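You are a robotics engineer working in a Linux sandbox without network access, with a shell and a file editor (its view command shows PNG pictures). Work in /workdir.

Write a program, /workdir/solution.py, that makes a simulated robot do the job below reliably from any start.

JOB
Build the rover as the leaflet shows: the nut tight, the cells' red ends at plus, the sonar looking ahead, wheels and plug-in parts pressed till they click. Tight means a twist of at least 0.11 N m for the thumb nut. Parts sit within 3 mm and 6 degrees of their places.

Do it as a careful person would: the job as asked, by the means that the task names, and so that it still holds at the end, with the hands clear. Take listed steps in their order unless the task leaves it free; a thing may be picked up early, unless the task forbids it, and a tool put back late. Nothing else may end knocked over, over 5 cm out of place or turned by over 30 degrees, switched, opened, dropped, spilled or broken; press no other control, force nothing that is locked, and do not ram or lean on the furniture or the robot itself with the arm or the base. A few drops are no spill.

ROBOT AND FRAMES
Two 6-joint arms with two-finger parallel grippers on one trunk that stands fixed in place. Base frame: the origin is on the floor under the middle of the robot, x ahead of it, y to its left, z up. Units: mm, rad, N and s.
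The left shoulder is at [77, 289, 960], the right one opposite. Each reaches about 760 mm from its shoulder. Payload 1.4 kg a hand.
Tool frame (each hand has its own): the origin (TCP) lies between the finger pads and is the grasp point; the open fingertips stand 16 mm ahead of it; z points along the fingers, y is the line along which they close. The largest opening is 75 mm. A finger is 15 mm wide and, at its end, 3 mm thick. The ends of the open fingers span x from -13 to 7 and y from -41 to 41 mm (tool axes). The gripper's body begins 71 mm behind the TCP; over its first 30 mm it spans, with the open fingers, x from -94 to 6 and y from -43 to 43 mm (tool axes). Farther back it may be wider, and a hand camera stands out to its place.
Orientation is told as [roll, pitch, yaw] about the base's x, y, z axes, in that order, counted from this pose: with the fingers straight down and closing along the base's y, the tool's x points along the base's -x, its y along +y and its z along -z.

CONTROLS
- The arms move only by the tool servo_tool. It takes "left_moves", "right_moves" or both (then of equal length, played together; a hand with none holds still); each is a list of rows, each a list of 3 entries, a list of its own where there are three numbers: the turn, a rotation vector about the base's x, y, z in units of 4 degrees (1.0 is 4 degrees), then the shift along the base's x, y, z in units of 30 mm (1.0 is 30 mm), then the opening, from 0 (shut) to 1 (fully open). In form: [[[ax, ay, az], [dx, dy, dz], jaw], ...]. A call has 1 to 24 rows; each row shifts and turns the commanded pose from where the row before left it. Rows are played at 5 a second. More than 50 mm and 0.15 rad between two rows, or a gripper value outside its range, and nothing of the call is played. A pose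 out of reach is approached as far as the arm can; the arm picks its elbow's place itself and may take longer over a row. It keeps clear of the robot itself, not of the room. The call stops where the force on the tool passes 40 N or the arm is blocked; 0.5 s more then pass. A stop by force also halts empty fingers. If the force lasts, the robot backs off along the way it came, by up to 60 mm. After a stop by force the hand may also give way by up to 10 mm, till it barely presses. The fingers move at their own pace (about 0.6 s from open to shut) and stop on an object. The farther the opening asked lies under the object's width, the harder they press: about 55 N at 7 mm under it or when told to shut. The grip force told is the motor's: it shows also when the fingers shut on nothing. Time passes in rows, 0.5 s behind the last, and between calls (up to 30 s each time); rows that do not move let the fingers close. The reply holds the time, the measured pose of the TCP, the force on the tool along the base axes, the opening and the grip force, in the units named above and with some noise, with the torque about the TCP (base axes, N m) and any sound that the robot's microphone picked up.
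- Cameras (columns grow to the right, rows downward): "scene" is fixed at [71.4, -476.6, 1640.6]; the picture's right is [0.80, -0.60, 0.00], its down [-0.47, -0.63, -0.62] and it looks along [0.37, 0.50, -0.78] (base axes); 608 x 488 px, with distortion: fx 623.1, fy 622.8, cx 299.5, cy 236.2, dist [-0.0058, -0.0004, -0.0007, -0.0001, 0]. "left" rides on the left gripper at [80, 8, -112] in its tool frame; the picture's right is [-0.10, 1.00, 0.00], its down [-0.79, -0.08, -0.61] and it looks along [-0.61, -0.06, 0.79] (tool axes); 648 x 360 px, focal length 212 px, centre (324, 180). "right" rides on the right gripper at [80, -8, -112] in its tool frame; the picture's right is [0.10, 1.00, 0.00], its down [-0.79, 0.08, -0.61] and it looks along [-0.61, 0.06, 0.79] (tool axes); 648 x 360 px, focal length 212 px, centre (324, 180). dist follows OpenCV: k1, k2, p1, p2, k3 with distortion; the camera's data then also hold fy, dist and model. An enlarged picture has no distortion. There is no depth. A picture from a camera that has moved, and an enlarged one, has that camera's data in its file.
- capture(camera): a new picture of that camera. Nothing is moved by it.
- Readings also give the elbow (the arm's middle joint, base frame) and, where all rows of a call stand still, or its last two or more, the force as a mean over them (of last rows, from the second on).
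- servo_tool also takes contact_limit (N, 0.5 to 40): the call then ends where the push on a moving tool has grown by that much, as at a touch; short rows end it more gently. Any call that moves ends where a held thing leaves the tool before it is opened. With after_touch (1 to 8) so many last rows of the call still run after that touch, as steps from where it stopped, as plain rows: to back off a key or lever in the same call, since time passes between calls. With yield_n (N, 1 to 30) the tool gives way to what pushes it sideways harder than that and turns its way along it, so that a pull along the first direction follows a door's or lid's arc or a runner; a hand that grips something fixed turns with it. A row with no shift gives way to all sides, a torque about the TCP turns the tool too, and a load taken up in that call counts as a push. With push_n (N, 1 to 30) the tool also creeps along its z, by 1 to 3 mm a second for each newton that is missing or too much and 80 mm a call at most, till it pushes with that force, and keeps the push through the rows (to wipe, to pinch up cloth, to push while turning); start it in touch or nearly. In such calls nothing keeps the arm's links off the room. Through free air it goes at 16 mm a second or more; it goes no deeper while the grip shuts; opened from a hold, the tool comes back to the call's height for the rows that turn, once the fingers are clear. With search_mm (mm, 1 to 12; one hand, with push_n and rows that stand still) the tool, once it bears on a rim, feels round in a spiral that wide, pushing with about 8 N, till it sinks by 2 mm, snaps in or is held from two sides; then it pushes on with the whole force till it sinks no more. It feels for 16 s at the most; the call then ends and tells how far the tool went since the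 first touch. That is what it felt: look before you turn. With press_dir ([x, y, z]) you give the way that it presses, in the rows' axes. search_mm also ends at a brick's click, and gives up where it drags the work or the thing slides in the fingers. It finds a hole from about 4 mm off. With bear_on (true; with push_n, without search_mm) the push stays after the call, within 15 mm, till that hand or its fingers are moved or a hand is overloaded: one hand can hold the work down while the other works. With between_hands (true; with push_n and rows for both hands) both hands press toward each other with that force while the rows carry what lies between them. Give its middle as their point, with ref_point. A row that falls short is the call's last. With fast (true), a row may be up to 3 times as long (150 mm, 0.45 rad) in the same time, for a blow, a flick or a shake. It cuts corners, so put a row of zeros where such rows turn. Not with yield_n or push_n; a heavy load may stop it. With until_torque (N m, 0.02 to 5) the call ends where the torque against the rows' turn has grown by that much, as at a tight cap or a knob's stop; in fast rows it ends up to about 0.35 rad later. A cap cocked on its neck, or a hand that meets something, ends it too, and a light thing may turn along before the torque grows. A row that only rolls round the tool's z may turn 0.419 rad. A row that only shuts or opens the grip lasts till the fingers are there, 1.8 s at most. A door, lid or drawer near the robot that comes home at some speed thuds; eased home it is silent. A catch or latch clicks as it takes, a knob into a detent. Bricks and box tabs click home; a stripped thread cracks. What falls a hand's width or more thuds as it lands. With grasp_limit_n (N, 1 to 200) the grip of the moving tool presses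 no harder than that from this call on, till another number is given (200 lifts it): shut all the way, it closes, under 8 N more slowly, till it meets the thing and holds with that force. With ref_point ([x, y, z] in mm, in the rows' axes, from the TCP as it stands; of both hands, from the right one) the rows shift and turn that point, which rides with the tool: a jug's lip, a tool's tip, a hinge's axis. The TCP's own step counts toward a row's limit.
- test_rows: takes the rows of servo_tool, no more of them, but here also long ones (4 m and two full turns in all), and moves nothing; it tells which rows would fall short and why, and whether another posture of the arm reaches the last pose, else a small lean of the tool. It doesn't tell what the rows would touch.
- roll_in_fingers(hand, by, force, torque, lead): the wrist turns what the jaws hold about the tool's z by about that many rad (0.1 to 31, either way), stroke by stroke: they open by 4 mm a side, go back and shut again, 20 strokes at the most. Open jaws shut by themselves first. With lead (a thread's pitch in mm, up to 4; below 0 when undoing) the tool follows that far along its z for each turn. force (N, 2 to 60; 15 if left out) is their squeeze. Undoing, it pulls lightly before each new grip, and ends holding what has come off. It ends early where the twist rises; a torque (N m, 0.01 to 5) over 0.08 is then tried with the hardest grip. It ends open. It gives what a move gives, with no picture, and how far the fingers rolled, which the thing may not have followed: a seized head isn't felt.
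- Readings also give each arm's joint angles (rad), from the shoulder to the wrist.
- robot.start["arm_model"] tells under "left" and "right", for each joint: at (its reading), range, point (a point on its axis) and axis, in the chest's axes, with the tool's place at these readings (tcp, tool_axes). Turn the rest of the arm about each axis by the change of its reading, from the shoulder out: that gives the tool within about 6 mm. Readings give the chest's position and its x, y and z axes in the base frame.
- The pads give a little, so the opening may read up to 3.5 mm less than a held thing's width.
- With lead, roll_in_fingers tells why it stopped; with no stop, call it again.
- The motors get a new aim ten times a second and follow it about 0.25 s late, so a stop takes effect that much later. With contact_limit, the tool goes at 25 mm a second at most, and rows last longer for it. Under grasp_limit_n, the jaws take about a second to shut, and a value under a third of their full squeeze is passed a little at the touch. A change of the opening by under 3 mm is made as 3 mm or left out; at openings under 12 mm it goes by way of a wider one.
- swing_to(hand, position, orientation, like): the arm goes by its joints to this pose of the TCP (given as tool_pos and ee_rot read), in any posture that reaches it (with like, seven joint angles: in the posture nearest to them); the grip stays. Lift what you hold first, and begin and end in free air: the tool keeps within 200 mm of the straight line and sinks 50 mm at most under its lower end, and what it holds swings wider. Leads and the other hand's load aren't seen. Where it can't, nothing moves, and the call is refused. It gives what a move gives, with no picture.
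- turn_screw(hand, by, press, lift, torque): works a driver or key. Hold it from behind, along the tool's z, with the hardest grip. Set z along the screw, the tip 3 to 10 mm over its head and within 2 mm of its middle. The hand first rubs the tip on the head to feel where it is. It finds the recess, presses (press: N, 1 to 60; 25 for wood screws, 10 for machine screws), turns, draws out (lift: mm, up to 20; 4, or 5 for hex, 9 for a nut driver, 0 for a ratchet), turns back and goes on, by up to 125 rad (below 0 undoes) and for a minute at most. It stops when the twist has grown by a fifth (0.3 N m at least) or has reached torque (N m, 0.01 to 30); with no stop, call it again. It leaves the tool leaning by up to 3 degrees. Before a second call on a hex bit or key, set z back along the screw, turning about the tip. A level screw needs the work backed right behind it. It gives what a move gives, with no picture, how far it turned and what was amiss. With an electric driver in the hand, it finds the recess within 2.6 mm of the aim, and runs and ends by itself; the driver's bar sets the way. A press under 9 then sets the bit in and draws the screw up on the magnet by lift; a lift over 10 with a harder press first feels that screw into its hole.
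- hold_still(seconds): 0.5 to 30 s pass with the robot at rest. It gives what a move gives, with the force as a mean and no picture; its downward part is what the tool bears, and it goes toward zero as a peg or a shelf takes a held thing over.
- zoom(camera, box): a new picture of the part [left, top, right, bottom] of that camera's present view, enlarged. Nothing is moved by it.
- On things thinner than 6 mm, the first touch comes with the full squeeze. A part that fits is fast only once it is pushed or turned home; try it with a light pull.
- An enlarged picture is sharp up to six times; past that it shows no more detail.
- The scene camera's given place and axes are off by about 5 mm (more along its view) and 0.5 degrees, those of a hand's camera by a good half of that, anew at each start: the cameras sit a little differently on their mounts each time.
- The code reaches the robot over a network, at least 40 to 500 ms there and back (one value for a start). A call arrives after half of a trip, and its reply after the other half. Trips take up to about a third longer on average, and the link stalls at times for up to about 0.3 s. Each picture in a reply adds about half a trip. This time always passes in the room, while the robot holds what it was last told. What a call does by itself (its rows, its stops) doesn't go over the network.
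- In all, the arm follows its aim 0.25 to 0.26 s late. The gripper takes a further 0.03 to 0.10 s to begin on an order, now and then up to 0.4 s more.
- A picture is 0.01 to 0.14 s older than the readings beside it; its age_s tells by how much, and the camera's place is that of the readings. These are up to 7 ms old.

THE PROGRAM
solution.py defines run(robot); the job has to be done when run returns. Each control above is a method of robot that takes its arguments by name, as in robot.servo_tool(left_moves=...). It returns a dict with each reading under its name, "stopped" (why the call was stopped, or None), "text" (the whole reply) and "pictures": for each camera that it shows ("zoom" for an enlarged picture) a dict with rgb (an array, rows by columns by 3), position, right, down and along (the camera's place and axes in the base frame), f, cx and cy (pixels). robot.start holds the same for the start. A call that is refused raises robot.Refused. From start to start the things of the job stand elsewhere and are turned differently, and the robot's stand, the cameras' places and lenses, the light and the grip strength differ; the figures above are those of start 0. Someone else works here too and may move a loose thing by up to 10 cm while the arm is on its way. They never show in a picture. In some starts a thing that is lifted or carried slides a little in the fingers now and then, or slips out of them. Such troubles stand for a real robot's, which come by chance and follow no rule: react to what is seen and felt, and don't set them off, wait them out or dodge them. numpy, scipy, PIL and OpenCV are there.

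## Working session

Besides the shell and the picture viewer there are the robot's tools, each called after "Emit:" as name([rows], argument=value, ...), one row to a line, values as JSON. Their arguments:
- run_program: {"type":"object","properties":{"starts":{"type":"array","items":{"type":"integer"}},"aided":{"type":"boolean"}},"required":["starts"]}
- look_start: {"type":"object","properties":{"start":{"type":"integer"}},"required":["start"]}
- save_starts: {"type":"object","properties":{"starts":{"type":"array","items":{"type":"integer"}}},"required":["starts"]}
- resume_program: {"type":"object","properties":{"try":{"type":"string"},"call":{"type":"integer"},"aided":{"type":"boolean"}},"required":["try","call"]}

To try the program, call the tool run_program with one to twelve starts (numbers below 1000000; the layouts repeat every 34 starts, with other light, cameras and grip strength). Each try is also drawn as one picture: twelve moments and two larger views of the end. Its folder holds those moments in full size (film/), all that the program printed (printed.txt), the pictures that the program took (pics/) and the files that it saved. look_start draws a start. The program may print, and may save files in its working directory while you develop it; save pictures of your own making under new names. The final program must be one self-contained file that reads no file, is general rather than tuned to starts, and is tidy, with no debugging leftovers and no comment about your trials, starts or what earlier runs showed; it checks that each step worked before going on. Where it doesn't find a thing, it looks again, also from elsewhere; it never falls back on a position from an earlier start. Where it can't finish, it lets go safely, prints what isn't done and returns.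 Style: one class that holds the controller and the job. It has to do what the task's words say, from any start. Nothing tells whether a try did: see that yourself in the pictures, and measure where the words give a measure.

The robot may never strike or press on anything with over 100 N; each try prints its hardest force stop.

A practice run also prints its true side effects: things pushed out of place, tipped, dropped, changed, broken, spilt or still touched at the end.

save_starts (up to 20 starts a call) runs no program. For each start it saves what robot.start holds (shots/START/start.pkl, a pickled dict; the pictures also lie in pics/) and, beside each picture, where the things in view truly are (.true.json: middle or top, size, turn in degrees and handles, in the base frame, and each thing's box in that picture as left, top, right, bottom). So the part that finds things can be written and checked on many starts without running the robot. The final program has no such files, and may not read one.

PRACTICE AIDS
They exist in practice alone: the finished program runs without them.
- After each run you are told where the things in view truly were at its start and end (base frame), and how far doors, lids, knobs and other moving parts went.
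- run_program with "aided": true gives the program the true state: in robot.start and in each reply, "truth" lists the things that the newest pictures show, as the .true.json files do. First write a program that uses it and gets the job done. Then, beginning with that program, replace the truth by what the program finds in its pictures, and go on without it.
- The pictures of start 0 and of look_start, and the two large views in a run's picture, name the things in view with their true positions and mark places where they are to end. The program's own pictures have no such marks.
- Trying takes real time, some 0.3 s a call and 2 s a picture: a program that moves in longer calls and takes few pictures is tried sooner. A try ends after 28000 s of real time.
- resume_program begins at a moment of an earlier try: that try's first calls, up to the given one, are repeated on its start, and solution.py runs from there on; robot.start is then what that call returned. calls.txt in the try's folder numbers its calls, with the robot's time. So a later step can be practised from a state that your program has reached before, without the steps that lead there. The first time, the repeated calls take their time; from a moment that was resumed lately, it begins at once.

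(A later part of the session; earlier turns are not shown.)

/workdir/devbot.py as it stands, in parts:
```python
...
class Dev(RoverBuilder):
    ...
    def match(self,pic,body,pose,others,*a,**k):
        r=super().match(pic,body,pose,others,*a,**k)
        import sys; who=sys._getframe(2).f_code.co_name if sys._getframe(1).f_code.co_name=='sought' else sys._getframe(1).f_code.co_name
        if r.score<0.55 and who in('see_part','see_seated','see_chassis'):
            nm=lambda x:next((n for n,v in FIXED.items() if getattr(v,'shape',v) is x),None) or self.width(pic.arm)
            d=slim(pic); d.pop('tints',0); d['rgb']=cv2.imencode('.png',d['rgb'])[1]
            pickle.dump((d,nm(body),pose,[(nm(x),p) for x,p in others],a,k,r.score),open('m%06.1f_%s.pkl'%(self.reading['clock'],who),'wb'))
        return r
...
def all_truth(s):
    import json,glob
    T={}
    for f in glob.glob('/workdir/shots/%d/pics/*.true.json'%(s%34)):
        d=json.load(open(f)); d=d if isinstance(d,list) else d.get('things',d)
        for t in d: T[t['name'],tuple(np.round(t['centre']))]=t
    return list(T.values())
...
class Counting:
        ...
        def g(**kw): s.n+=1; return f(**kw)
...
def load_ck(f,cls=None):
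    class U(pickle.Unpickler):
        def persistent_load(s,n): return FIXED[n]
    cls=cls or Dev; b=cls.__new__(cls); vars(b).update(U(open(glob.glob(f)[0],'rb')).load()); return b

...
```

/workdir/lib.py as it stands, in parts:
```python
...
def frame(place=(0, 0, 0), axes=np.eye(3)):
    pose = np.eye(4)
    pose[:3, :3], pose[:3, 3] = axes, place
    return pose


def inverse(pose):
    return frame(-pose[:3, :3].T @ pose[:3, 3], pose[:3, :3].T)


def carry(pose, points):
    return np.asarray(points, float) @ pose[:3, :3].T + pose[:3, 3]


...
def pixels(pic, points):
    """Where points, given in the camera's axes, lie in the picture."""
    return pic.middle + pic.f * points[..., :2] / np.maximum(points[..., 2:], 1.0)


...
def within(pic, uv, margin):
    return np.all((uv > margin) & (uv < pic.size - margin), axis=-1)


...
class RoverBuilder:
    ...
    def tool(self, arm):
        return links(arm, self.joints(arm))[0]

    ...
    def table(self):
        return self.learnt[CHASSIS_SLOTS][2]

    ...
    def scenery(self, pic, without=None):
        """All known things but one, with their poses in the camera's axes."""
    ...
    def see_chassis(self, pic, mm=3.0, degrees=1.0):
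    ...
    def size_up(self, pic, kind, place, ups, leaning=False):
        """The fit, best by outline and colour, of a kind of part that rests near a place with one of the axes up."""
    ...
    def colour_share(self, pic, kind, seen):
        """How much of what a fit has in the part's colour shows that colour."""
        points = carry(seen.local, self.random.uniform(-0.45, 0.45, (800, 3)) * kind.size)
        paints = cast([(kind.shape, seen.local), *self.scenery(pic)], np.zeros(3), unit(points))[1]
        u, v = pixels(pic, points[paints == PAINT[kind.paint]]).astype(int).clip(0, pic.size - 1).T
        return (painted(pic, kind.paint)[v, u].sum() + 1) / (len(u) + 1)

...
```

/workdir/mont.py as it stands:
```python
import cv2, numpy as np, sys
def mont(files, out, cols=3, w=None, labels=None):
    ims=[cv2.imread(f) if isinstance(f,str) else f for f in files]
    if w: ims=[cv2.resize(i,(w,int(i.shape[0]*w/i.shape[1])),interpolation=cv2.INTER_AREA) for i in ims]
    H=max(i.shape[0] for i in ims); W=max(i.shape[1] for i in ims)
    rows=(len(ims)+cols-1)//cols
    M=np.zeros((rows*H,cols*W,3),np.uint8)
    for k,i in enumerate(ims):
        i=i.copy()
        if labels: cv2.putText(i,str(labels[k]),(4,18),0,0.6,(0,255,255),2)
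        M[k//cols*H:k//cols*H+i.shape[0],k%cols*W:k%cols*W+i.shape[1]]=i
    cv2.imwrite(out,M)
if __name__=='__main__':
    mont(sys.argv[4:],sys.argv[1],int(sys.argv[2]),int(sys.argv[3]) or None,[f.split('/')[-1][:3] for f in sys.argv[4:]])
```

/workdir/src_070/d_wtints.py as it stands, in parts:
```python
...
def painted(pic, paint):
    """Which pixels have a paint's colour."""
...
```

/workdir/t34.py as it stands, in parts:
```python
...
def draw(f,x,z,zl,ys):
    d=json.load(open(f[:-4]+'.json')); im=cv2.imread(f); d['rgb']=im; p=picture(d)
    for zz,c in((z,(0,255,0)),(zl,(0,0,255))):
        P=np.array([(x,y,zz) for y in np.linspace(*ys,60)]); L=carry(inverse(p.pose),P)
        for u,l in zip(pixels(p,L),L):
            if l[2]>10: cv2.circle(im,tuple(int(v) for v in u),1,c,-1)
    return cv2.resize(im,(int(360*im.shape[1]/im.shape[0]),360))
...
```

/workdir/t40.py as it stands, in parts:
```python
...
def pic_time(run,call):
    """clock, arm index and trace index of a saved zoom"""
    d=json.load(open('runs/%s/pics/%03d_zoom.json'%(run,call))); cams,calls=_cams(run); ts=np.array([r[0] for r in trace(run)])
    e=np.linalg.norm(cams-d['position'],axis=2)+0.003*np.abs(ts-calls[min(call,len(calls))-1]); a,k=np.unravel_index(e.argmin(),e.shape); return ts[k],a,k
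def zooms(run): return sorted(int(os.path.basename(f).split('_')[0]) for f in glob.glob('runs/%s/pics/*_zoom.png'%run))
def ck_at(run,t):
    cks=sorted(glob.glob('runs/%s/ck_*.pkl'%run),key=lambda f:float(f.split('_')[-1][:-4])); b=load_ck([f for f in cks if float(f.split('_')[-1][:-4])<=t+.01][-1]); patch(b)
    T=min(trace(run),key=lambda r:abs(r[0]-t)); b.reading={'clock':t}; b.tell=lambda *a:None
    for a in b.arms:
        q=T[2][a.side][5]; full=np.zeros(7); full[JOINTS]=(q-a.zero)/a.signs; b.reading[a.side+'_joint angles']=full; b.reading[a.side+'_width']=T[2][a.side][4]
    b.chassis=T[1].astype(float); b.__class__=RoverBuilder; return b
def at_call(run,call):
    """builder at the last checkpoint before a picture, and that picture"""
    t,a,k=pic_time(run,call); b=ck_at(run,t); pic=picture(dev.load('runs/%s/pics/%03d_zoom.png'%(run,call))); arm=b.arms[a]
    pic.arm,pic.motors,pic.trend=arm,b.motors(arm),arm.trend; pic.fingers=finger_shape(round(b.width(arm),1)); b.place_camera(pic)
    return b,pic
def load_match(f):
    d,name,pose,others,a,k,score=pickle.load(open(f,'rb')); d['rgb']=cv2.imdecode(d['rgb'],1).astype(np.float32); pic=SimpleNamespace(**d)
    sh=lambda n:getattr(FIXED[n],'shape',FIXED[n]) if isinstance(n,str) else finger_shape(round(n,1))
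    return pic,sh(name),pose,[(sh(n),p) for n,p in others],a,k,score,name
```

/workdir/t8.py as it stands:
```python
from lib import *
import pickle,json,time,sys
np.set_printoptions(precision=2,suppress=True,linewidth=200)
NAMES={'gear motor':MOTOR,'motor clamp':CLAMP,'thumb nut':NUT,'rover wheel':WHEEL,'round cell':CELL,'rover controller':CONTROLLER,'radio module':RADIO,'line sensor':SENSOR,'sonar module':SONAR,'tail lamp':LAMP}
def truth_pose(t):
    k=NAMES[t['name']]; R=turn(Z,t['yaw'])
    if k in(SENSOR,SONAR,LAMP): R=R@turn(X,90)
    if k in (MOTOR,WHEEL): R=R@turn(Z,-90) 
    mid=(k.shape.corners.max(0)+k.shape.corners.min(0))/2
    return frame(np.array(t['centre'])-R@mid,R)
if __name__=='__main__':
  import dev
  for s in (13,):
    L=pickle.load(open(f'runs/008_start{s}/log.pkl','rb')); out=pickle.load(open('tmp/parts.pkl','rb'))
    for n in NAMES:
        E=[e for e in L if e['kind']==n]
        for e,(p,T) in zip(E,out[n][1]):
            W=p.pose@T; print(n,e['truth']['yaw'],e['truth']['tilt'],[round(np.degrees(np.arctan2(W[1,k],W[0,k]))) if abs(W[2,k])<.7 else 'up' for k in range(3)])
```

View /workdir/tmp/m.png

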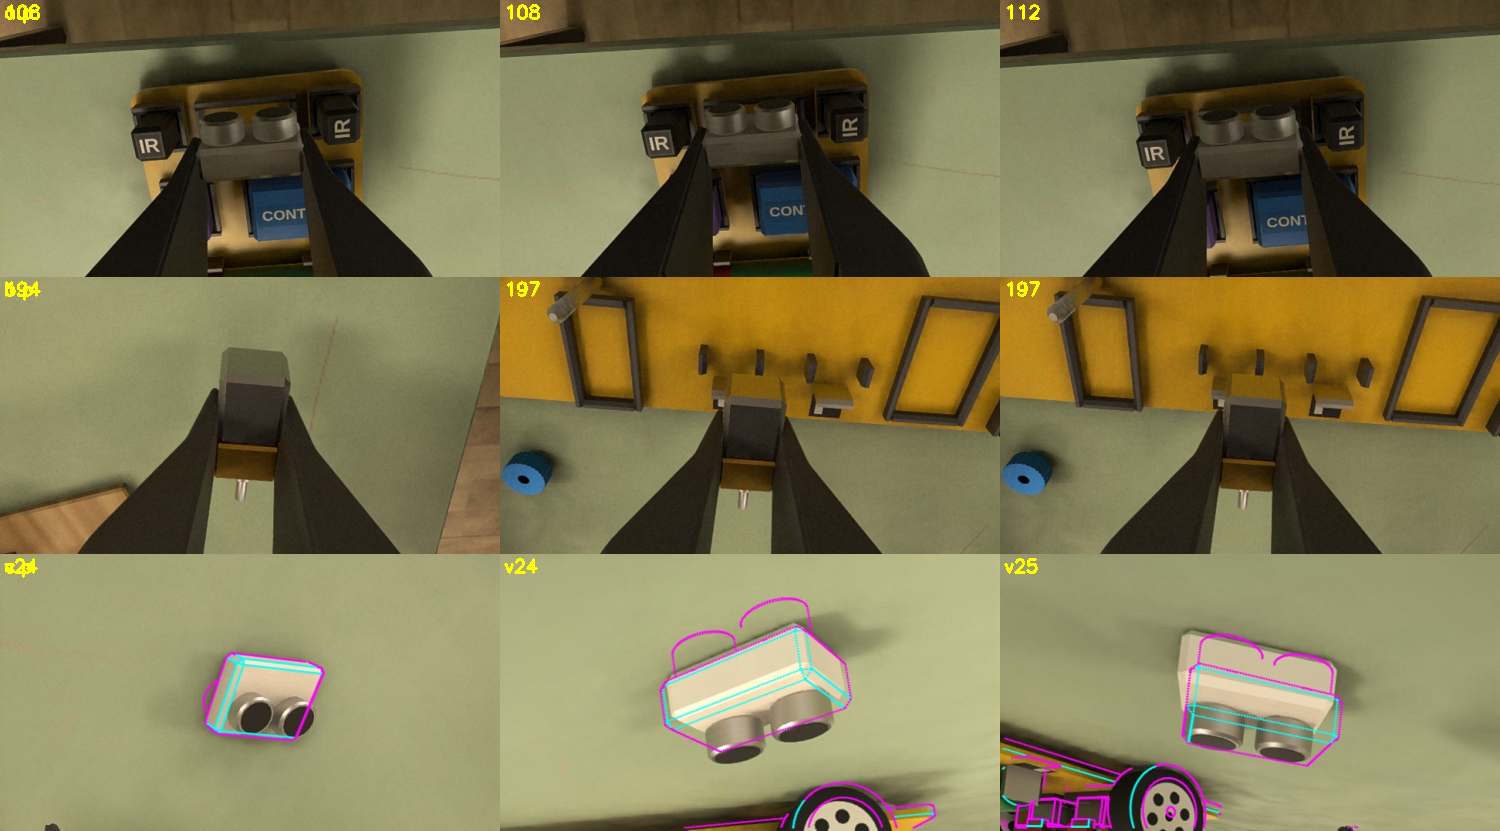

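```bash
cd /workdir && cat src/g_see.py
```

```text
    # ------------------------------------------------------------ looking

    def photo(self, arm, point, span):
        """An enlarged picture that shows about span mm round a point."""
        camera = self.tool(arm) @ self.mount(arm)
        local = carry(inverse(camera), point)
        half = arm.lens.size / 2 / np.clip(arm.lens.size[1] * local[2] / (arm.lens.f * span), 1, 6)
        middle = np.clip(pixels(arm.lens, local), half, arm.lens.size - half)
        return self.snap(arm, np.r_[middle - half, middle + half])

    def snap(self, arm, box):
        reply = self.robot.zoom(camera=arm.side, box=[int(round(side)) for side in box])
        self.note({**self.reading, "heard": "", **reply})
        pic = picture(reply["pictures"]["zoom"])
        pic.arm, pic.motors, pic.trend = arm, self.motors(arm), arm.trend
        pic.fingers = finger_shape(round(self.width(arm) + (1.5 if arm.load else 0), 1))
        self.place_camera(pic)
        return pic

    def place_camera(self, pic):
        pic.joints = pic.motors + self.bend(pic.arm, pic.motors, pic.trend)
        pic.tool = links(pic.arm, pic.joints)[0]
        pic.pose = pic.tool @ self.mount(pic.arm)

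    def scenery(self, pic, without=None):
        """All known things but one, with their poses in the camera's axes."""
        things = [(pic.fingers, pic.tool)] + ([] if without is CHASSIS else [(CHASSIS, self.chassis)])
        for part in self.parts:
            if part is not without:
                holder = next((arm for arm in self.arms if arm.load is part), None)
                things.append((part.kind.shape, self.tool(holder) @ part.held if holder else self.pose_of(part)))
        return [(body, inverse(pic.pose) @ pose) for body, pose in things]

    def match(self, pic, body, pose, others, mm, degrees, axes=np.eye(3), seek=0.0, turns=(0,)):
        """Fit a shape that is guessed to within so many mm and degrees.

        It is first sought up to seek mm off in the picture, with each of the turns about the vertical.
        The result's mark is its score, less a little for how far it lies from the guess.
        """
        guess = inverse(pic.pose) @ pose
        starts = [guess]
        if seek:
            tries = [slide(pic, body, inverse(pic.pose) @ nudged(pose, np.r_[0, 0, 0, np.radians(by) * Z]), others, seek,
                           max(0.7, seek / 35)) for by in turns]
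            starts = [start for start, _ in sorted(tries, key=lambda tried: -tried[1])]
        reaches = (5, 3, 3, 2, 1.2, 0.7, 0.5, 0.4)[0 if len(turns) > 1 else 2:]
        weight = spread(mm, degrees, pic.pose[:3, :3].T @ axes)

        def fitted(start, reaches):
            result = fit(pic, body, start, others, guess, weight, reaches)
            result.mark = result.score - 0.006 * gap(guess, result.pose) @ weight @ gap(guess, result.pose)
            return result

        result = fitted(starts[0], reaches)
        for start in starts[1:3]:
            if result.score < 0.68:
                result = max(result, fitted(start, reaches), key=lambda tried: tried.mark)
        for _ in range(10):
            if not 0.2 < result.score < 0.68:
                break
            jolt = self.random.multivariate_normal(np.zeros(6), np.linalg.inv(weight + spread(1.3, 5)))
            result = max(result, fitted(nudged(result.pose, jolt), (1.2, 0.7, 0.5, 0.4)), key=lambda tried: tried.mark)
        result.local, result.pose = result.pose, pic.pose @ result.pose
        return result

    def update(self, residual, noise):
        """Kalman step on what is learnt; residual() gives what a measurement misses by, and the slopes of that."""
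        prior = self.learnt.copy()
        for _ in range(4):
            miss, slopes_ = residual()
            miss, total = miss + slopes_ @ (self.learnt - prior), slopes_ @ self.doubt @ slopes_.T + noise
            gain = np.linalg.solve(total, slopes_ @ self.doubt).T
            self.adopt(prior + gain @ miss)
        if miss @ np.linalg.solve(total, miss) > 45:
            self.adopt(prior)
            return False
        self.doubt -= gain @ total @ gain.T
        return True

    def learn_mount(self, arm):
        """Find where the camera sits on the hand from the outline of the fingers."""
        for _ in range(2):
            pic = self.photo(arm, carry(self.tool(arm), (0, 0, -12)), 85)
            seen = self.match(pic, pic.fingers, pic.tool, [], 4, 0.4, seek=9)
            if seen.score > 0.55:
                break
        else:
            return False
        mount = inverse(seen.local)
        lever = swayed(mount[:3, :3], mount[:3, 3])
        noise = lever @ np.linalg.inv(seen.weight + spread(10, 2)) @ lever.T + np.linalg.inv(spread(0.2, 0.05))
        return self.update(lambda: (gap(self.mount(arm), mount), np.eye(len(self.learnt))[arm.mount_slots]), noise)

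    def resting_chassis(self):
        *place, heading = self.learnt[CHASSIS_SLOTS]
        return frame(place, turn(Z, np.degrees(heading)))

    def loosen_chassis(self, mm, degrees):
        self.doubt[[60, 61, 63], [60, 61, 63]] += np.array([mm, mm, np.radians(degrees)]) ** 2

    def expect_chassis(self, place, heading):
        """Forget where the chassis was, for a new guess."""
        self.learnt[CHASSIS_SLOTS][[0, 1, 3]] = *place, np.radians(heading)
        self.chassis = self.resting_chassis()
        self.loosen_chassis(60, 20)

    def learn_from_chassis(self, pic, seen):
        """The chassis lies flat on the table, so each sight of it tells how the arm's readings err."""
        arm = pic.arm

        def residual():
            self.place_camera(pic)
            pose, slopes_ = pic.pose @ seen.local, np.zeros((6, len(self.learnt)))
            slopes_[:, arm.joint_slots] = jacobian(arm, pic.joints, pose[:3, 3]) @ bends(arm, pic.motors, pic.trend)
            slopes_[:, arm.mount_slots] = swayed(pic.tool[:3, :3], pose[:3, 3] - pic.pose[:3, 3])
            slopes_[:, arm.base_slots] = swayed(np.eye(3), pose[:3, 3] - carry(arm.base, arm.root))
            slopes_[:, CHASSIS_SLOTS] = -np.eye(6)[:, [0, 1, 2, 5]]
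            return gap(pose, self.resting_chassis()), slopes_

        both, wobble = np.kron(np.eye(2), pic.pose[:3, :3]), 0.0012 * jacobian(arm, pic.joints, seen.pose[:3, 3])
        noise = both @ np.linalg.inv(seen.weight / 2 + spread(50, 20)) @ both.T + wobble @ wobble.T
        noise += np.linalg.inv(spread(0.2, 0.05))
        if not self.update(residual, noise):
            self.loosen_chassis(100, 60)
            self.update(residual, noise)
        self.place_camera(pic)
        self.chassis = pic.pose @ seen.local

    def see_chassis(self, pic, mm=3.0, degrees=1.0):
        others = self.scenery(pic, CHASSIS)
        seen = self.match(pic, CHASSIS, self.chassis, others, mm, degrees, seek=2.5 * mm,
                          turns=3 * np.arange(-(degrees // 2), degrees // 2 + 1))
        if seen.score > 0.6 and seen.count > 150:
            self.learn_from_chassis(pic, seen)
            return True
        return False

    def sight_chassis(self, arm, point, mm=3.0, degrees=1.0, span=130):
        """Look at the chassis round a point; gives the picture."""
        for more in (1, 3):
            pic = self.photo(arm, point, span * more ** 0.5)
            if self.see_chassis(pic, mm * more, degrees * more):
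                return pic
        raise Setback("the chassis is not where it was")

    def viewpoints(self, arm, target, near, far, count=4000):
        """Joint angles and camera poses, drawn at random, from which a point is seen clear of the fingers."""
        draw = self.random.uniform
        axes = Rotation.from_euler("ZYX", draw((-180, -50, -20), (180, 50, 20), (count, 3)), degrees=True).as_matrix() @ DOWN
        mount = self.mount(arm)
        sight = np.einsum("nij,nj->ni", axes @ mount[:3, :3], unit(draw((-0.3, -0.55, 1), (0.3, -0.3, 1), (count, 3))))
        tools = np.tile(np.eye(4), (count, 1, 1))
        tools[:, :3, :3], tools[:, :3, 3] = axes, target - sight * draw(near, far, (count, 1)) - axes @ mount[:3, 3]
        angles, room = self.feasible(arm, tools)
        good = (room > 0.2) & (sight[:, 2] < -0.3) & (tools[:, 0, 3] > 230) & (np.abs(angles[:, 0]) < 1.15)
        good[good] = headroom(grown(self.heights(), 20), tools[good], np.vstack(hand_points(FULL_OPENING))) > 30
        return angles[good], tools[good] @ mount

    def look_from(self, target, near, far, merit):
        """Bring a camera to where it sees a target from the way, of those it can, that has the most merit; gives the arm."""
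        options = []
        for arm in self.arms:
            angles, cameras = self.viewpoints(arm, target, near, far)
            marks = (merit(unit(cameras[:, :3, 3] - target)) - 0.06 * np.abs(angles - self.joints(arm)).max(axis=1)
                     - np.linalg.norm(cameras[:, :3, 3] - target, axis=1) / 2000)
            options += [(marks.max(), arm, angles[marks.argmax()])] if len(marks) else []
        if not options:
            raise Setback("a place on the table cannot be looked at")
        _, arm, angles = max(options, key=lambda option: option[0])
        self.travel(arm, angles, 3)
        return arm

    def look_down(self, target):
        return self.look_from(target, 170, 420, lambda ways: ways[:, 2])

    def calibrate(self, arm, views=6):
        """Look at the chassis in postures that differ in every joint."""
        taken, seen = [], 0
        for _ in range(views + 4):
            angles, cameras = self.viewpoints(arm, self.chassis[:3, 3], 220, 420)
            steep = unit(cameras[:, :3, 3] - self.chassis[:3, 3])[:, 2] > 0.55
            novelty = np.min([np.linalg.norm((angles - old) * (1, 1.5, 1, 1.5, 1.5, 0.6), axis=1) for old in taken]
                             or [-np.linalg.norm(angles - FOLDED, axis=1)], axis=0)
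            taken.append(angles[np.argmax(np.minimum(novelty, 1.2) + 9 * steep - 0.2 * np.abs(angles - self.joints(arm)).max(axis=1))])
            self.travel(arm, taken[-1], 3)
            rough = np.sqrt(self.doubt[arm.joint_slots, arm.joint_slots][3, 3]) * 400 + 3
            pic = self.photo(arm, self.chassis[:3, 3], 260)
            if self.see_chassis(pic, rough, rough / 4):
                seen += 1
                self.learn_tint(pic)
            if seen == views:
                break
        return seen >= 3
```

```bash
cd /workdir && cat > t72.py <<'E'
from t40 import *
import sys
ims=[]
for call in (1086,1089,1090,1121,1124,1125):
    try: b,pic=at_call('071_start45',call)
    except Exception as e: print(call,'none'); continue
    s=[p for p in b.parts if p.kind is SONAR][0]; b.parts.remove(s)
    s2=b.match(pic,SONAR.shape,pic.tool@frame((0,0,12),DOWN.T@np.eye(3)),[],5,5)
    r=b.match(pic,CHASSIS,b.chassis,b.scenery(pic,CHASSIS),3,1,seek=7.5)
    print(call,round(r.score,2),r.count,gap(b.chassis,r.pose).round(2))
    ims.append(dev.draw(pic,[(CHASSIS,r.local)],1))
cv2.imwrite('tmp/m.png',np.vstack([np.hstack(ims[:2]),np.hstack(ims[-2:])]))
E
OMP_NUM_THREADS=1 python3 t72.py; ls runs/071_start45/m*.pkl; ls runs/071_start45/pics | grep "^10[89]\|^112" | grep png | tr '\n' ' '; sed -n 1,176p src/d_vision.py | grep -n "def fit" -A62
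```

```text
1086 0.43 646 [-3.78 -1.77 -1.62  0.01  0.    0.  ]
1089 0.44 553 [-1.83  0.15 -1.78  0.01  0.01 -0.  ]
1090 0.44 376 [-1.57  0.46 -1.24  0.01  0.   -0.  ]
1121 0.47 585 [ 0.11  0.08 -0.28 -0.    0.    0.  ]
1124 0.5 335 [-0.61  0.42  0.08 -0.    0.    0.  ]
1125 none
runs/071_start45/m0009.9_see_chassis.pkl
runs/071_start45/m1120.2_see_part.pkl
runs/071_start45/m1599.1_see_part.pkl
runs/071_start45/m1697.7_see_part.pkl
runs/071_start45/m1712.0_see_part.pkl
runs/071_start45/m1718.2_see_part.pkl
runs/071_start45/m1746.6_see_part.pkl
runs/071_start45/m1765.4_see_part.pkl
runs/071_start45/m1771.7_see_part.pkl
runs/071_start45/m1787.1_see_chassis.pkl
runs/071_start45/m1841.9_see_chassis.pkl
runs/071_start45/m1889.8_see_chassis.pkl
runs/071_start45/m1898.4_see_chassis.pkl
runs/071_start45/m1902.8_see_chassis.pkl
runs/071_start45/m1910.8_see_chassis.pkl
runs/071_start45/m1934.2_see_chassis.pkl
1081_zoom.png 1083_zoom.png 1086_zoom.png 1087_zoom.png 1089_zoom.png 108_zoom.png 1090_zoom.png 1095_zoom.png 1121_zoom.png 1123_zoom.png 1124_zoom.png 1129_zoom.png 112_zoom.png 116:def fit(pic, body, pose, others=(), guess=None, weight=spread(20, 10), reaches=(3, 2, 1.2, 0.7, 0.5, 0.4)):
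117-    """Lay a shape's edges on those of the picture, seeking them within the reaches (mm) in turn.
118-
119-    The outline may show a little swollen or shrunk, so a small thing's size tells little of how far away it is.
120-    """
121-    guess, prior = pose if guess is None else guess, block_diag(weight, 0.15 ** -2)
122-    result = SimpleNamespace(pose=pose, score=0.0, count=0, weight=weight, metal=0.0, swell=0.0)
123-    for reach_mm in reaches:
124-        edges = edges_seen(pic, body, pose, others)
125-        if len(edges.points) < 12:
126-            return result
127-        scale = pic.f / np.median(carry(pose, edges.points)[:, 2])
128-        reach, outline = max(2, round(reach_mm * scale)), ~edges.crease
129-        uv = pixels(pic, carry(pose, edges.points))
130-        offsets, sure = edge_offsets(pic, edges, uv, reach)
131-        sure = sure * np.where(outline, 1, 0.4 * (reach_mm < 1))
132-        rows, step, back = np.c_[slopes(pic, edges, pose), scale * outline], np.zeros(7), np.r_[gap(pose, guess), 0]
133-        for width in (reach, reach / 2, reach / 3, max(0.6, reach / 5)):
134-            weights = sure / (1 + ((offsets - rows @ step) / width) ** 2) ** 2
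135-            trust = min(1, 60 / len(rows)) / max(0.5, reach / 5) ** 2
136-            normal = trust * (rows.T * weights) @ rows
137-            step = np.linalg.solve(normal + prior, trust * rows.T @ (weights * offsets) + prior @ back)
138-        pose = nudged(pose, step[:6])
139-    matched = sure * np.exp(-0.5 * ((offsets - rows @ step) / max(1.0, 0.2 * scale)) ** 2)
140-    weight = normal[:6, :6] - np.outer(normal[6, :6], normal[6, :6]) / (normal + prior)[6, 6]
141-    return SimpleNamespace(pose=pose, score=matched[outline].sum() / (outline.sum() + 5), count=len(rows), weight=weight,
142-                           metal=np.sum((matched - 0.4)[edges.inner == PAINT["steel"]]), swell=step[6])
143-
144-
145-def slide(pic, body, pose, others=(), reach_mm=15, blur_mm=0.7):
146-    """Shift a shape across the line of sight to where its outline meets the most edges; gives the pose and a mark."""
147-    edges = edges_seen(pic, body, pose, others, most=160)
148-    use = ~edges.crease
149-    if use.sum() < 10:
150-        return pose, 0.0
151-    points = carry(pose, edges.points[use])
152-    scale = pic.f / np.median(points[:, 2])
153-    shrink = max(1, round(blur_mm * scale))
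154-    cache = pic.__dict__.setdefault("slopes", {})
155-    if shrink not in cache:
156-        small = cv2.GaussianBlur(pic.rgb, (0, 0), 0.8 * shrink)[shrink // 2::shrink, shrink // 2::shrink]
157-        level = small.mean(axis=2, keepdims=True) + 25
158-        cache[shrink] = [cv2.Sobel(small, -1, *way) / 4 @ TONES.T.astype(np.float32) / level for way in ((1, 0), (0, 1))]
159-    by_x, by_y = cache[shrink]
160-    n = max(1, round(reach_mm * scale / shrink))
161-    by_x, by_y = (np.pad(g, ((n, n + 1), (n, n + 1), (0, 0))) for g in (by_x, by_y))
162-    wanted = unit((PALETTE[edges.outer] - PALETTE[edges.inner]) @ TONES.T).astype(np.float32)
163-    total = np.zeros((2 * n + 1, 2 * n + 1), np.float32)
164-    cells = (pixels(pic, points) / shrink).astype(int)
165-    for (u, v), (nx, ny), tone, loose in zip(cells, edges.normals[use], wanted[use], edges.loose[use]):
166-        window = np.s_[v:v + 2 * n + 1, u:u + 2 * n + 1]
167-        change = float(nx) * by_x[window] + float(ny) * by_y[window]
168-        size = np.sqrt(np.einsum("ijk,ijk->ij", change, change))
169-        value = 0.7 * size if loose else np.maximum(change @ tone, 0) ** 2 / (size + 1e-6)
170-        total += value / (value + 0.15)
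171-    v, u = np.unravel_index(total.argmax(), total.shape)
172-    middle = points.mean(axis=0)
173-    ray = rays_at(pic, pixels(pic, middle) + (np.array([u, v]) - n) * shrink)
174-    swing = Rotation.from_rotvec(np.cross(unit(middle), ray)).as_matrix()
175-    return frame(axes=swing) @ pose, total.max() / (len(cells) + 5)
176-
```

View /workdir/tmp/m.png

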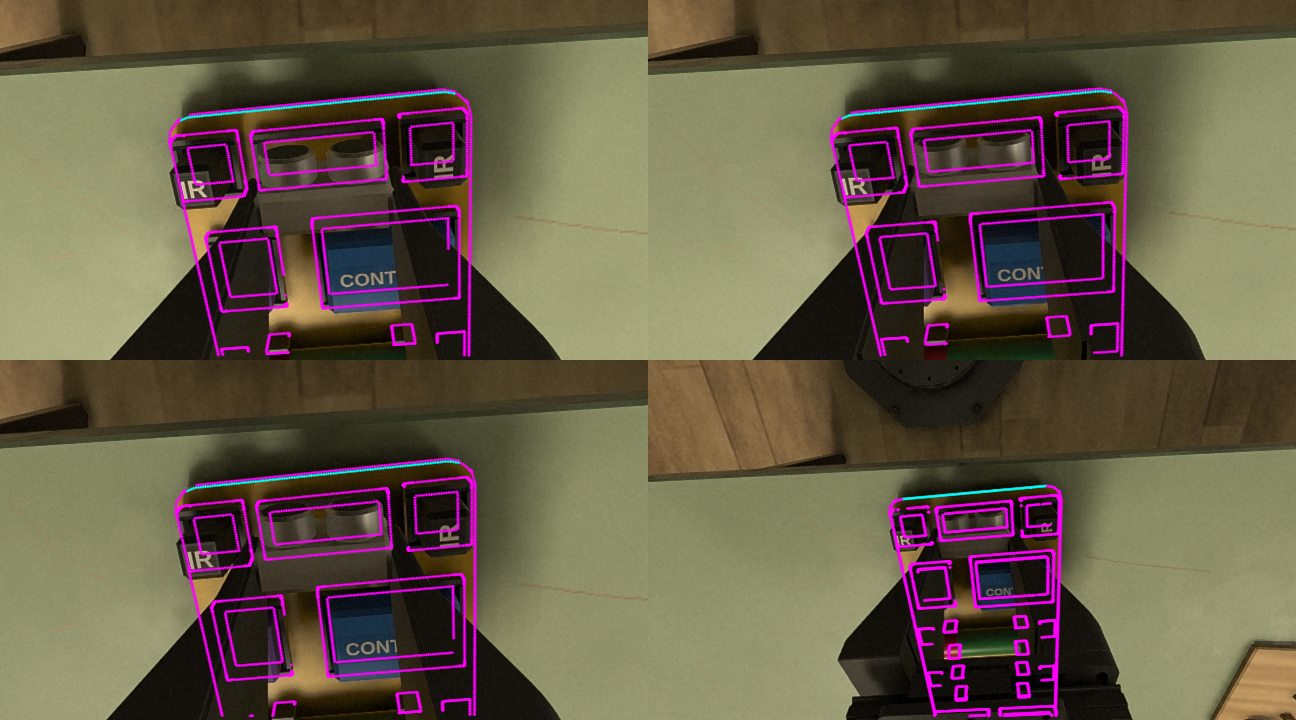

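```bash
cd /workdir && cat > t73.py <<'E'
from t40 import *
b=ck_at('071_start45',1787)
for f in sorted(glob.glob('runs/07[01]*/m*see_chassis.pkl')):
    pic,body,pose,others,a,k,score,name=load_match(f)
    if a[0]>20: continue
    r=b.match(pic,body,pose,others,*a,**k); g=gap(pose,r.pose)
    print(f[5:-16],a,round(score,2),round(r.score,2),r.count,g[:3].round(1),np.degrees(g[3:]).round(1))
E
OMP_NUM_THREADS=1 python3 t73.py
```

```text
070_start48/m0270.3 (15, 6) 0.12 0.12 700 [-22.3  29.3  22.7] [ 3.2 -1.9 -2.9]
070_start48/m0276.4 (8, 3) 0.13 0.13 700 [-20.7   5.2   7.1] [-0.4 -1.1 -0.4]
070_start48/m1817.2 (4, 1) 0.47 0.47 246 [-1.7  1.4 -2.7] [ 0.3 -0.5 -0.1]
070_start54/m1268.8 (4, 1) 0.5 0.5 237 [ 1.9 -1.6 -2.3] [ 1.2  0.1 -0.3]
070_start55/m2356.6 (3.0, 1.0) 0.52 0.52 423 [-0.4 -0.6 -0.5] [-0.   0.1 -0.1]
070_start57/m1545.5 (4, 1) 0.46 0.45 253 [ 0.5 -0.5 -1.5] [ 1.   0.  -0.3]
070_start64/m0302.5 (3.0, 1.0) 0.19 0.18 590 [ 7.  -6.7  2.7] [-0.3 -0.9 -0. ]
071_start33/m1661.5 (4, 1) 0.52 0.53 217 [ 3.3 -1.2  0.2] [ 1.4 -0.5 -0.2]
071_start34/m1422.5 (4, 1) 0.43 0.42 241 [ 7.9 -0.4 -1.5] [0.5 0.4 0. ]
071_start36/m2060.0 (4, 1) 0.44 0.42 248 [ 0.7 -1.2  0.1] [ 0.8  0.  -0.2]
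071_start45/m1787.1 (3.0, 1.0) 0.53 0.54 448 [-0.3  1.1 -0.2] [0.6 0.3 0.2]
071_start45/m1841.9 (9.0, 3.0) 0.53 0.54 277 [-1.8 -0.3 -0.6] [-0.   0.5 -0.2]
071_start45/m1889.8 (3.0, 1.0) 0.54 0.55 462 [-1.2 -0.2 -0.5] [-0.1  0.3  0. ]
071_start45/m1898.4 (3.0, 1.0) 0.54 0.56 454 [ 0.4 -1.1  0.1] [-0.3  0.1 -0.1]
071_start45/m1902.8 (3.0, 1.0) 0.55 0.56 438 [0.  0.9 1.4] [ 0.2 -0.9 -0. ]
071_start45/m1910.8 (3.0, 1.0) 0.54 0.54 404 [ 0.3  0.1 -0.4] [ 0.5 -0.3 -0. ]
071_start45/m1934.2 (3.0, 1.0) 0.53 0.54 398 [ 1.4  0.2 -0.5] [ 0.5 -0.2 -0. ]
071_start56/m0237.4 (9.0, 3.0) 0.14 0.14 700 [ 17.6 -14.5  -8.9] [-3.5 -4.6 -1.1]
071_start56/m0263.5 (8, 3) 0.21 0.21 700 [ 16.2 -15.4   2.4] [-0.1 -0.  -0.1]
071_start63/m1058.7 (4, 1) 0.51 0.48 238 [-1.   0.5 -0.6] [ 0.1 -0.3  0.2]
```

```bash
cd /workdir && cat > t74.py <<'E'
from t40 import *
run='071_start59'
zs=[z for z in zooms(run) if 1360<z<1402]
print([(z,round(pic_time(run,z)[0])) for z in zs])
ims=[]
for z in zs:
    b,pic=at_call(run,z)
    if pic.f<600 or round(pic_time(run,z)[0]) not in (2463,2498,2547): continue
    b.parts=[p for p in b.parts if p.kind is not SONAR]
    place=np.array([398,19,b.table()])
    if not within(pic,pixels(pic,carry(inverse(pic.pose),place[None])),50).all(): continue
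    for up in SONAR.rests:
        s=b.size_up(pic,SONAR,place,[up]); print(z,up,round(s.score,2),round(b.colour_share(pic,SONAR,s),2),s.pose[:3,3].round())
        if up[1]: ims.append(dev.draw(pic,[(SONAR.shape,s.local)],1)[60:300,170:480])
    ims.append(np.repeat(painted(pic,'cream')[60:300,170:480,None],3,2).astype(np.uint8)*255)
cv2.imwrite('tmp/m.png',np.vstack([np.hstack(ims[k:k+3]) for k in range(0,len(ims),3)]))
E
OMP_NUM_THREADS=1 python3 t74.py; cat src/d_wtints.py
```

```text
[(1364, 2329), (1370, 2344), (1374, 2354), (1377, 2354), (1379, 2357), (1382, 2363), (1384, 2368), (1386, 2368), (1389, 2374), (1393, 2380), (1395, 2383), (1397, 2385), (1399, 2385)]


# How each paint differs from the table in red over green and yellow over blue, the leeway, and its range of brightness.
TINTS = {
    "table": (0.0, 0.0, 0.06, -1.1, 0.5), "wood": (0.27, 0.32, 0.13, -1.2, 0.4), "black": (0.11, -0.06, 0.09, -4, -0.6),
    "cream": (0.13, -0.02, 0.085, -0.6, 1), "gold": (0.35, 1.0, 0.42, -1.3, 1), "red": (1.05, 0.45, 0.42, -2, 1),
    "orange": (0.85, 1.05, 0.4, -1.5, 1), "green": (-0.55, 0.1, 0.28, -2, 1), "blue": (-0.38, -0.72, 0.3, -1.6, 1),
    "sky": (-0.72, -1.0, 0.36, -1.8, 1), "purple": (0.26, -0.5, 0.23, -1.6, 1),
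}


def tints(pic):
    """Red over green, yellow over blue, and brightness, as logarithms."""
    level = np.log(cv2.GaussianBlur(pic.rgb, (0, 0), 1.0) + 6)
    return level @ np.float32([[1, 0.5, 1 / 3], [-1, 0.5, 1 / 3], [0, -1, 1 / 3]])


def commonest_tint(samples, start):
    for radius in (0.09, 0.06, 0.04, 0.04):
        near = samples[np.linalg.norm(samples[:, :2] - start[:2], axis=1) < radius]
        start = np.median(near, axis=0) if len(near) > 50 else start
    return start


def painted(pic, paint):
    """Which pixels have a paint's colour."""
    if not hasattr(pic, "tints"):
        pic.tints = tints(pic)
        pic.tints -= commonest_tint(pic.tints[::4, ::4].reshape(-1, 3), pic.arm.table_tint).astype(np.float32)
    red, yellow, leeway, dark, bright = TINTS[paint]
    level = pic.tints[..., 2]
    return (np.hypot(pic.tints[..., 0] - red, pic.tints[..., 1] - yellow) < leeway) & (level > dark) & (level < bright)


def on_plane(pic, uv, height):
    """Where the rays through pixels meet a level plane."""
    rays = rays_at(pic, uv) @ pic.pose[:3, :3].T
    return pic.pose[:3, 3] + rays * (height - pic.pose[2, 3]) / np.minimum(rays[..., 2:], -1e-3)


def blobs(pic, mask, height, bridge_mm):
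    """The patches of a mask, largest first, each as its points on a level plane and the area that it shows in mm²."""
    n = 2 * round(bridge_mm * pic.f / (pic.pose[2, 3] - height) / 2) + 1
    mask = cv2.morphologyEx(mask.astype(np.uint8), cv2.MORPH_OPEN, np.ones((2, 2), np.uint8))
    _, labels, stats, _ = cv2.connectedComponentsWithStats(cv2.morphologyEx(mask, cv2.MORPH_CLOSE, np.ones((n, n), np.uint8)))
    found = []
    for k in 1 + np.flatnonzero(stats[1:, cv2.CC_STAT_AREA] >= 10):
        uv = np.argwhere(labels == k)[:, ::-1] + 0.5
        points = on_plane(pic, uv, height)
        depth = carry(inverse(pic.pose), points)[:, 2]
        found.append((points, np.sum((depth / pic.f) ** 2 * rays_at(pic, uv)[:, 2])))
    return sorted(found, key=lambda blob: -blob[1])Traceback (most recent call last):
  File "/workdir/t74.py", line 16, in <module>
    cv2.imwrite('tmp/m.png',np.vstack([np.hstack(ims[k:k+3]) for k in range(0,len(ims),3)]))
                            ~~~~~~~~~^^^^^^^^^^^^^^^^^^^^^^^^^^^^^^^^^^^^^^^^^^^^^^^^^^^^^^
    return _nx.concatenate(arrs, 0, dtype=dtype, casting=casting)
           ~~~~~~~~~~~~~~~^^^^^^^^^^^^^^^^^^^^^^^^^^^^^^^^^^^^^^^
ValueError: need at least one array to concatenate
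```

View /workdir/tmp/m.png

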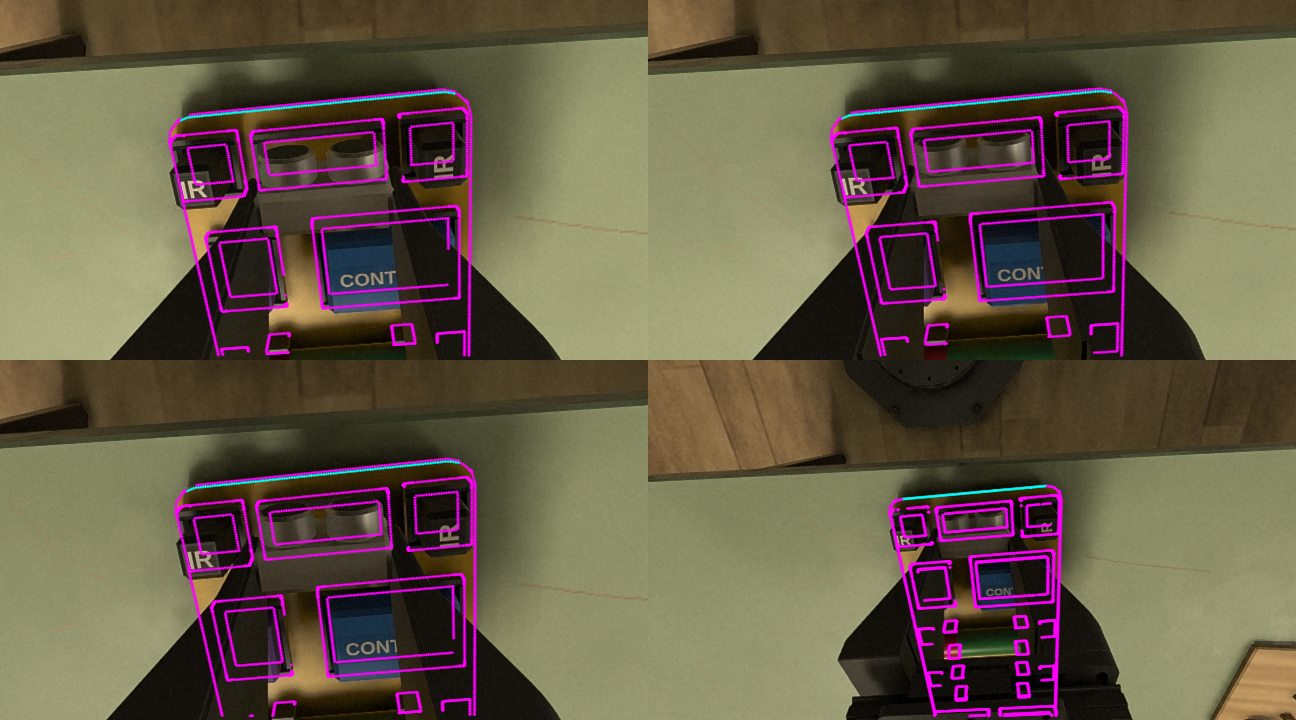

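```bash
cd /workdir && sed -i 's/if 1360<z<1402/if 1400<z<1520/; s/^print(\[.*//' t74.py && OMP_NUM_THREADS=1 python3 t74.py
```

```text
1441 [0. 1. 0.] 0.63 0.71 [397.  19. 750.]
1441 [0. 0. 1.] 0.27 0.84 [392.  23. 756.]
1441 [-0. -1. -0.] 0.49 0.9 [400.  20. 745.]
1441 [-0. -0. -1.] 0.18 0.76 [391.  15. 755.]
1441 [1. 0. 0.] 0.28 0.65 [391.  11. 759.]
1441 [-1. -0. -0.] 0.2 0.77 [387.  16. 760.]
1475 [0. 1. 0.] 0.79 0.66 [400.  22. 754.]
1475 [0. 0. 1.] 0.3 0.78 [399.  26. 756.]
1475 [-0. -1. -0.] 0.56 0.93 [399.  21. 747.]
1475 [-0. -0. -1.] 0.3 0.51 [401.  22. 756.]
1475 [1. 0. 0.] 0.39 0.63 [400.  23. 760.]
1475 [-1. -0. -0.] 0.42 0.75 [400.  23. 759.]
```

View /workdir/tmp/m.png

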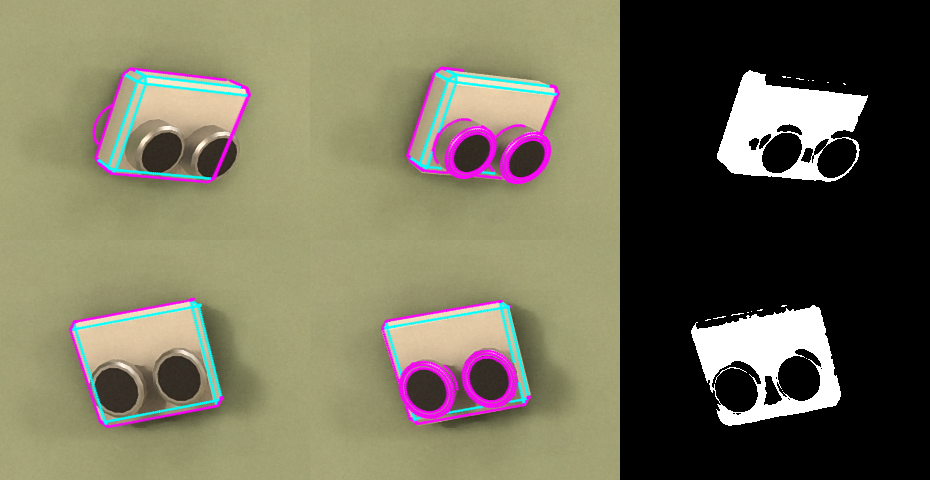

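```bash
cd /workdir && for s in 34 56 59 63 33; do echo "== $s"; grep -h "plan gear\|slipped" runs/071_start$s/log.txt | head -6; python3 - <<E
import sys; sys.path.insert(0,'/workdir')
from devbot import *
print([ (t['centre'],t['yaw'],t['size']) for t in all_truth($s) if 'motor' in t['name'] and 'clamp' not in t['name']])
E
done; grep -n "def truth_pose" -A14 t8.py; python3 mont.py tmp/m.png 2 900 runs/071_start34/film.png runs/071_start59/film.png
```

```text
== 34
 387.9 plan gear motor right SEAT [6. 6.] 20.0
 443.6 plan gear motor left [379. -37.] [0. 0.] 20.0
 488.2 plan gear motor right SEAT [0. 0.] 20.0
[([324.0, 139.0, 750.0], -94.0, [20.0, 20.0, 56.0]), ([442.0, -109.0, 750.0], -83.0, [20.0, 20.0, 56.0])]
== 56
 202.4 plan gear motor right SEAT [0. 0.] 20.0
 325.7 plan gear motor right SEAT [0. 0.] 20.0
 380.7 plan gear motor right SEAT [0. 0.] 20.0
[([340.0, 52.0, 750.0], -100.0, [20.0, 20.0, 56.0]), ([326.0, -165.0, 750.0], -108.0, [20.0, 20.0, 56.0])]
== 59
 326.6 plan gear motor left [381. -29.] [0. 0.] 20.0
 366.6 plan gear motor right SEAT [0. 0.] 20.0
 518.1 plan gear motor right SEAT [6. 6.] 20.0
1962.0 setback the line sensor slipped out of the fingers
2446.6 setback the sonar slipped out of the fingers
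[([355.0, 204.0, 750.0], -67.0, [20.0, 20.0, 56.0]), ([460.0, -50.0, 750.0], -90.0, [20.0, 20.0, 56.0])]
== 63
 152.1 plan gear motor right SEAT [6. 6.] 20.0
 203.6 plan gear motor right SEAT [6. 6.] 20.0
 236.0 setback the gear motor slipped out of the fingers
 286.1 plan gear motor right SEAT [0. 0.] 20.0
[([461.0, -12.0, 750.0], -109.0, [20.0, 20.0, 56.0]), ([340.0, -223.0, 750.0], -90.0, [20.0, 20.0, 56.0])]
== 33
 279.5 plan gear motor right SEAT [6. 6.] 20.0
 340.0 plan gear motor left [383. -39.] [0. 0.] 20.0
 393.4 plan gear motor right SEAT [0. 0.] 20.0
[([445.0, 99.0, 750.0], -55.0, [20.0, 20.0, 56.0]), ([363.0, -162.0, 750.0], -74.0, [20.0, 20.0, 56.0])]
5:def truth_pose(t):
6-    k=NAMES[t['name']]; R=turn(Z,t['yaw'])
7-    if k in(SENSOR,SONAR,LAMP): R=R@turn(X,90)
8-    if k in (MOTOR,WHEEL): R=R@turn(Z,-90) 
9-    mid=(k.shape.corners.max(0)+k.shape.corners.min(0))/2
10-    return frame(np.array(t['centre'])-R@mid,R)
11-if __name__=='__main__':
12-  import dev
13-  for s in (13,):
14-    L=pickle.load(open(f'runs/008_start{s}/log.pkl','rb')); out=pickle.load(open('tmp/parts.pkl','rb'))
15-    for n in NAMES:
16-        E=[e for e in L if e['kind']==n]
17-        for e,(p,T) in zip(E,out[n][1]):
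18-            W=p.pose@T; print(n,e['truth']['yaw'],e['truth']['tilt'],[round(np.degrees(np.arctan2(W[1,k],W[0,k]))) if abs(W[2,k])<.7 else 'up' for k in range(3)])
```

View /workdir/runs/071_start34/film.png

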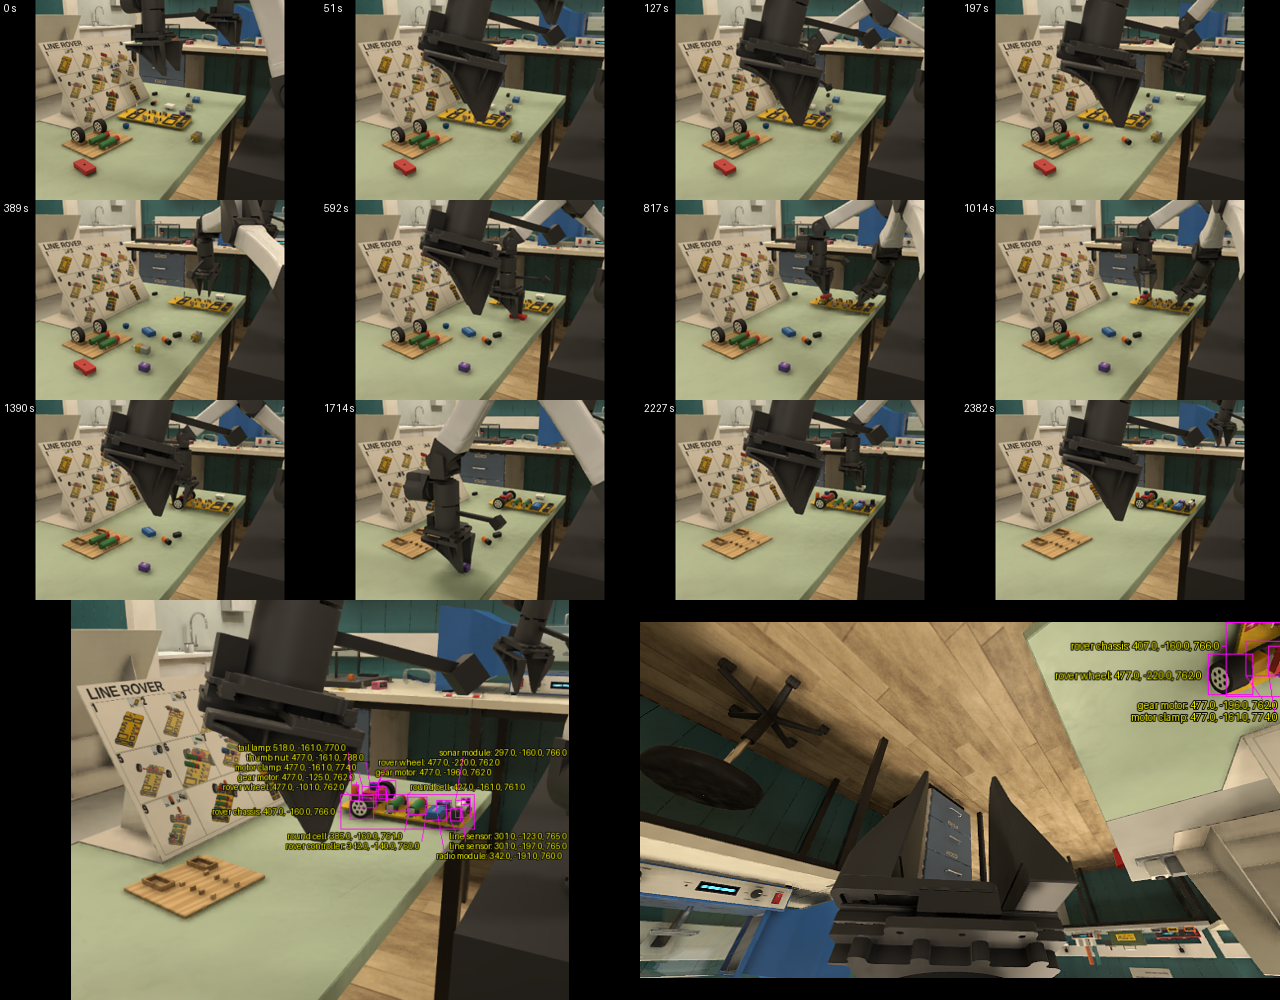

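```bash
cd /workdir && cat > t75.py <<'E'
from t40 import *
import json
for run in sorted(glob.glob('runs/071_*')):
    run=run[5:]; s=int(run.split('start')[1])
    f=sorted(glob.glob('runs/%s/ck_*.pkl'%run),key=lambda f:float(f.split('_')[-1][:-4]))[1]; b=load_ck(f)
    out=[]
    for p in b.parts:
        if p.kind is MOTOR:
            t=min((t for t in all_truth(s) if t['name']=='gear motor'),key=lambda t:np.linalg.norm(np.array(t['centre'])-p.pose[:3,3]))
            out.append((round(np.degrees(np.arctan2(p.pose[1,0],p.pose[0,0]))),t['yaw'],t.get('tilt')))
    print(s,out)
print([t for t in all_truth(0) if t['name']=='gear motor'][0])
E
OMP_NUM_THREADS=1 python3 t75.py; cat runs/071_start34/printed.txt | tail -3
```

```text
27 [(-113, -113.0, 90), (79, -101.0, 90)]
28 [(-68, -68.0, 90), (128, -52.0, 90)]
32 [(87, -93.0, 90), (-59, -59.0, 90)]
33 [(124, -55.0, 90), (-74, -74.0, 90)]
34 [(-83, -83.0, 90), (86, -94.0, 90)]
35 [(-79, -79.0, 90), (119, -61.0, 90)]
36 [(-116, -116.0, 90), (85, -95.0, 90)]
39 [(61, -118.0, 90)]
45 [(100, -80.0, 90), (-59, -59.0, 90)]
56 [(-109, -108.0, 90), (80, -100.0, 90)]
59 [(-90, -90.0, 90), (113, -67.0, 90)]
63 [(-90, -90.0, 90), (71, -109.0, 90)]
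{'name': 'gear motor', 'centre': [324.0, 139.0, 750.0], 'size': [20.0, 20.0, 56.0], 'yaw': -94.0, 'tilt': 90, 'foot_top_z': [740.0, 760.0], 'box': [327, 91, 365, 108]}
The rover is built.
```

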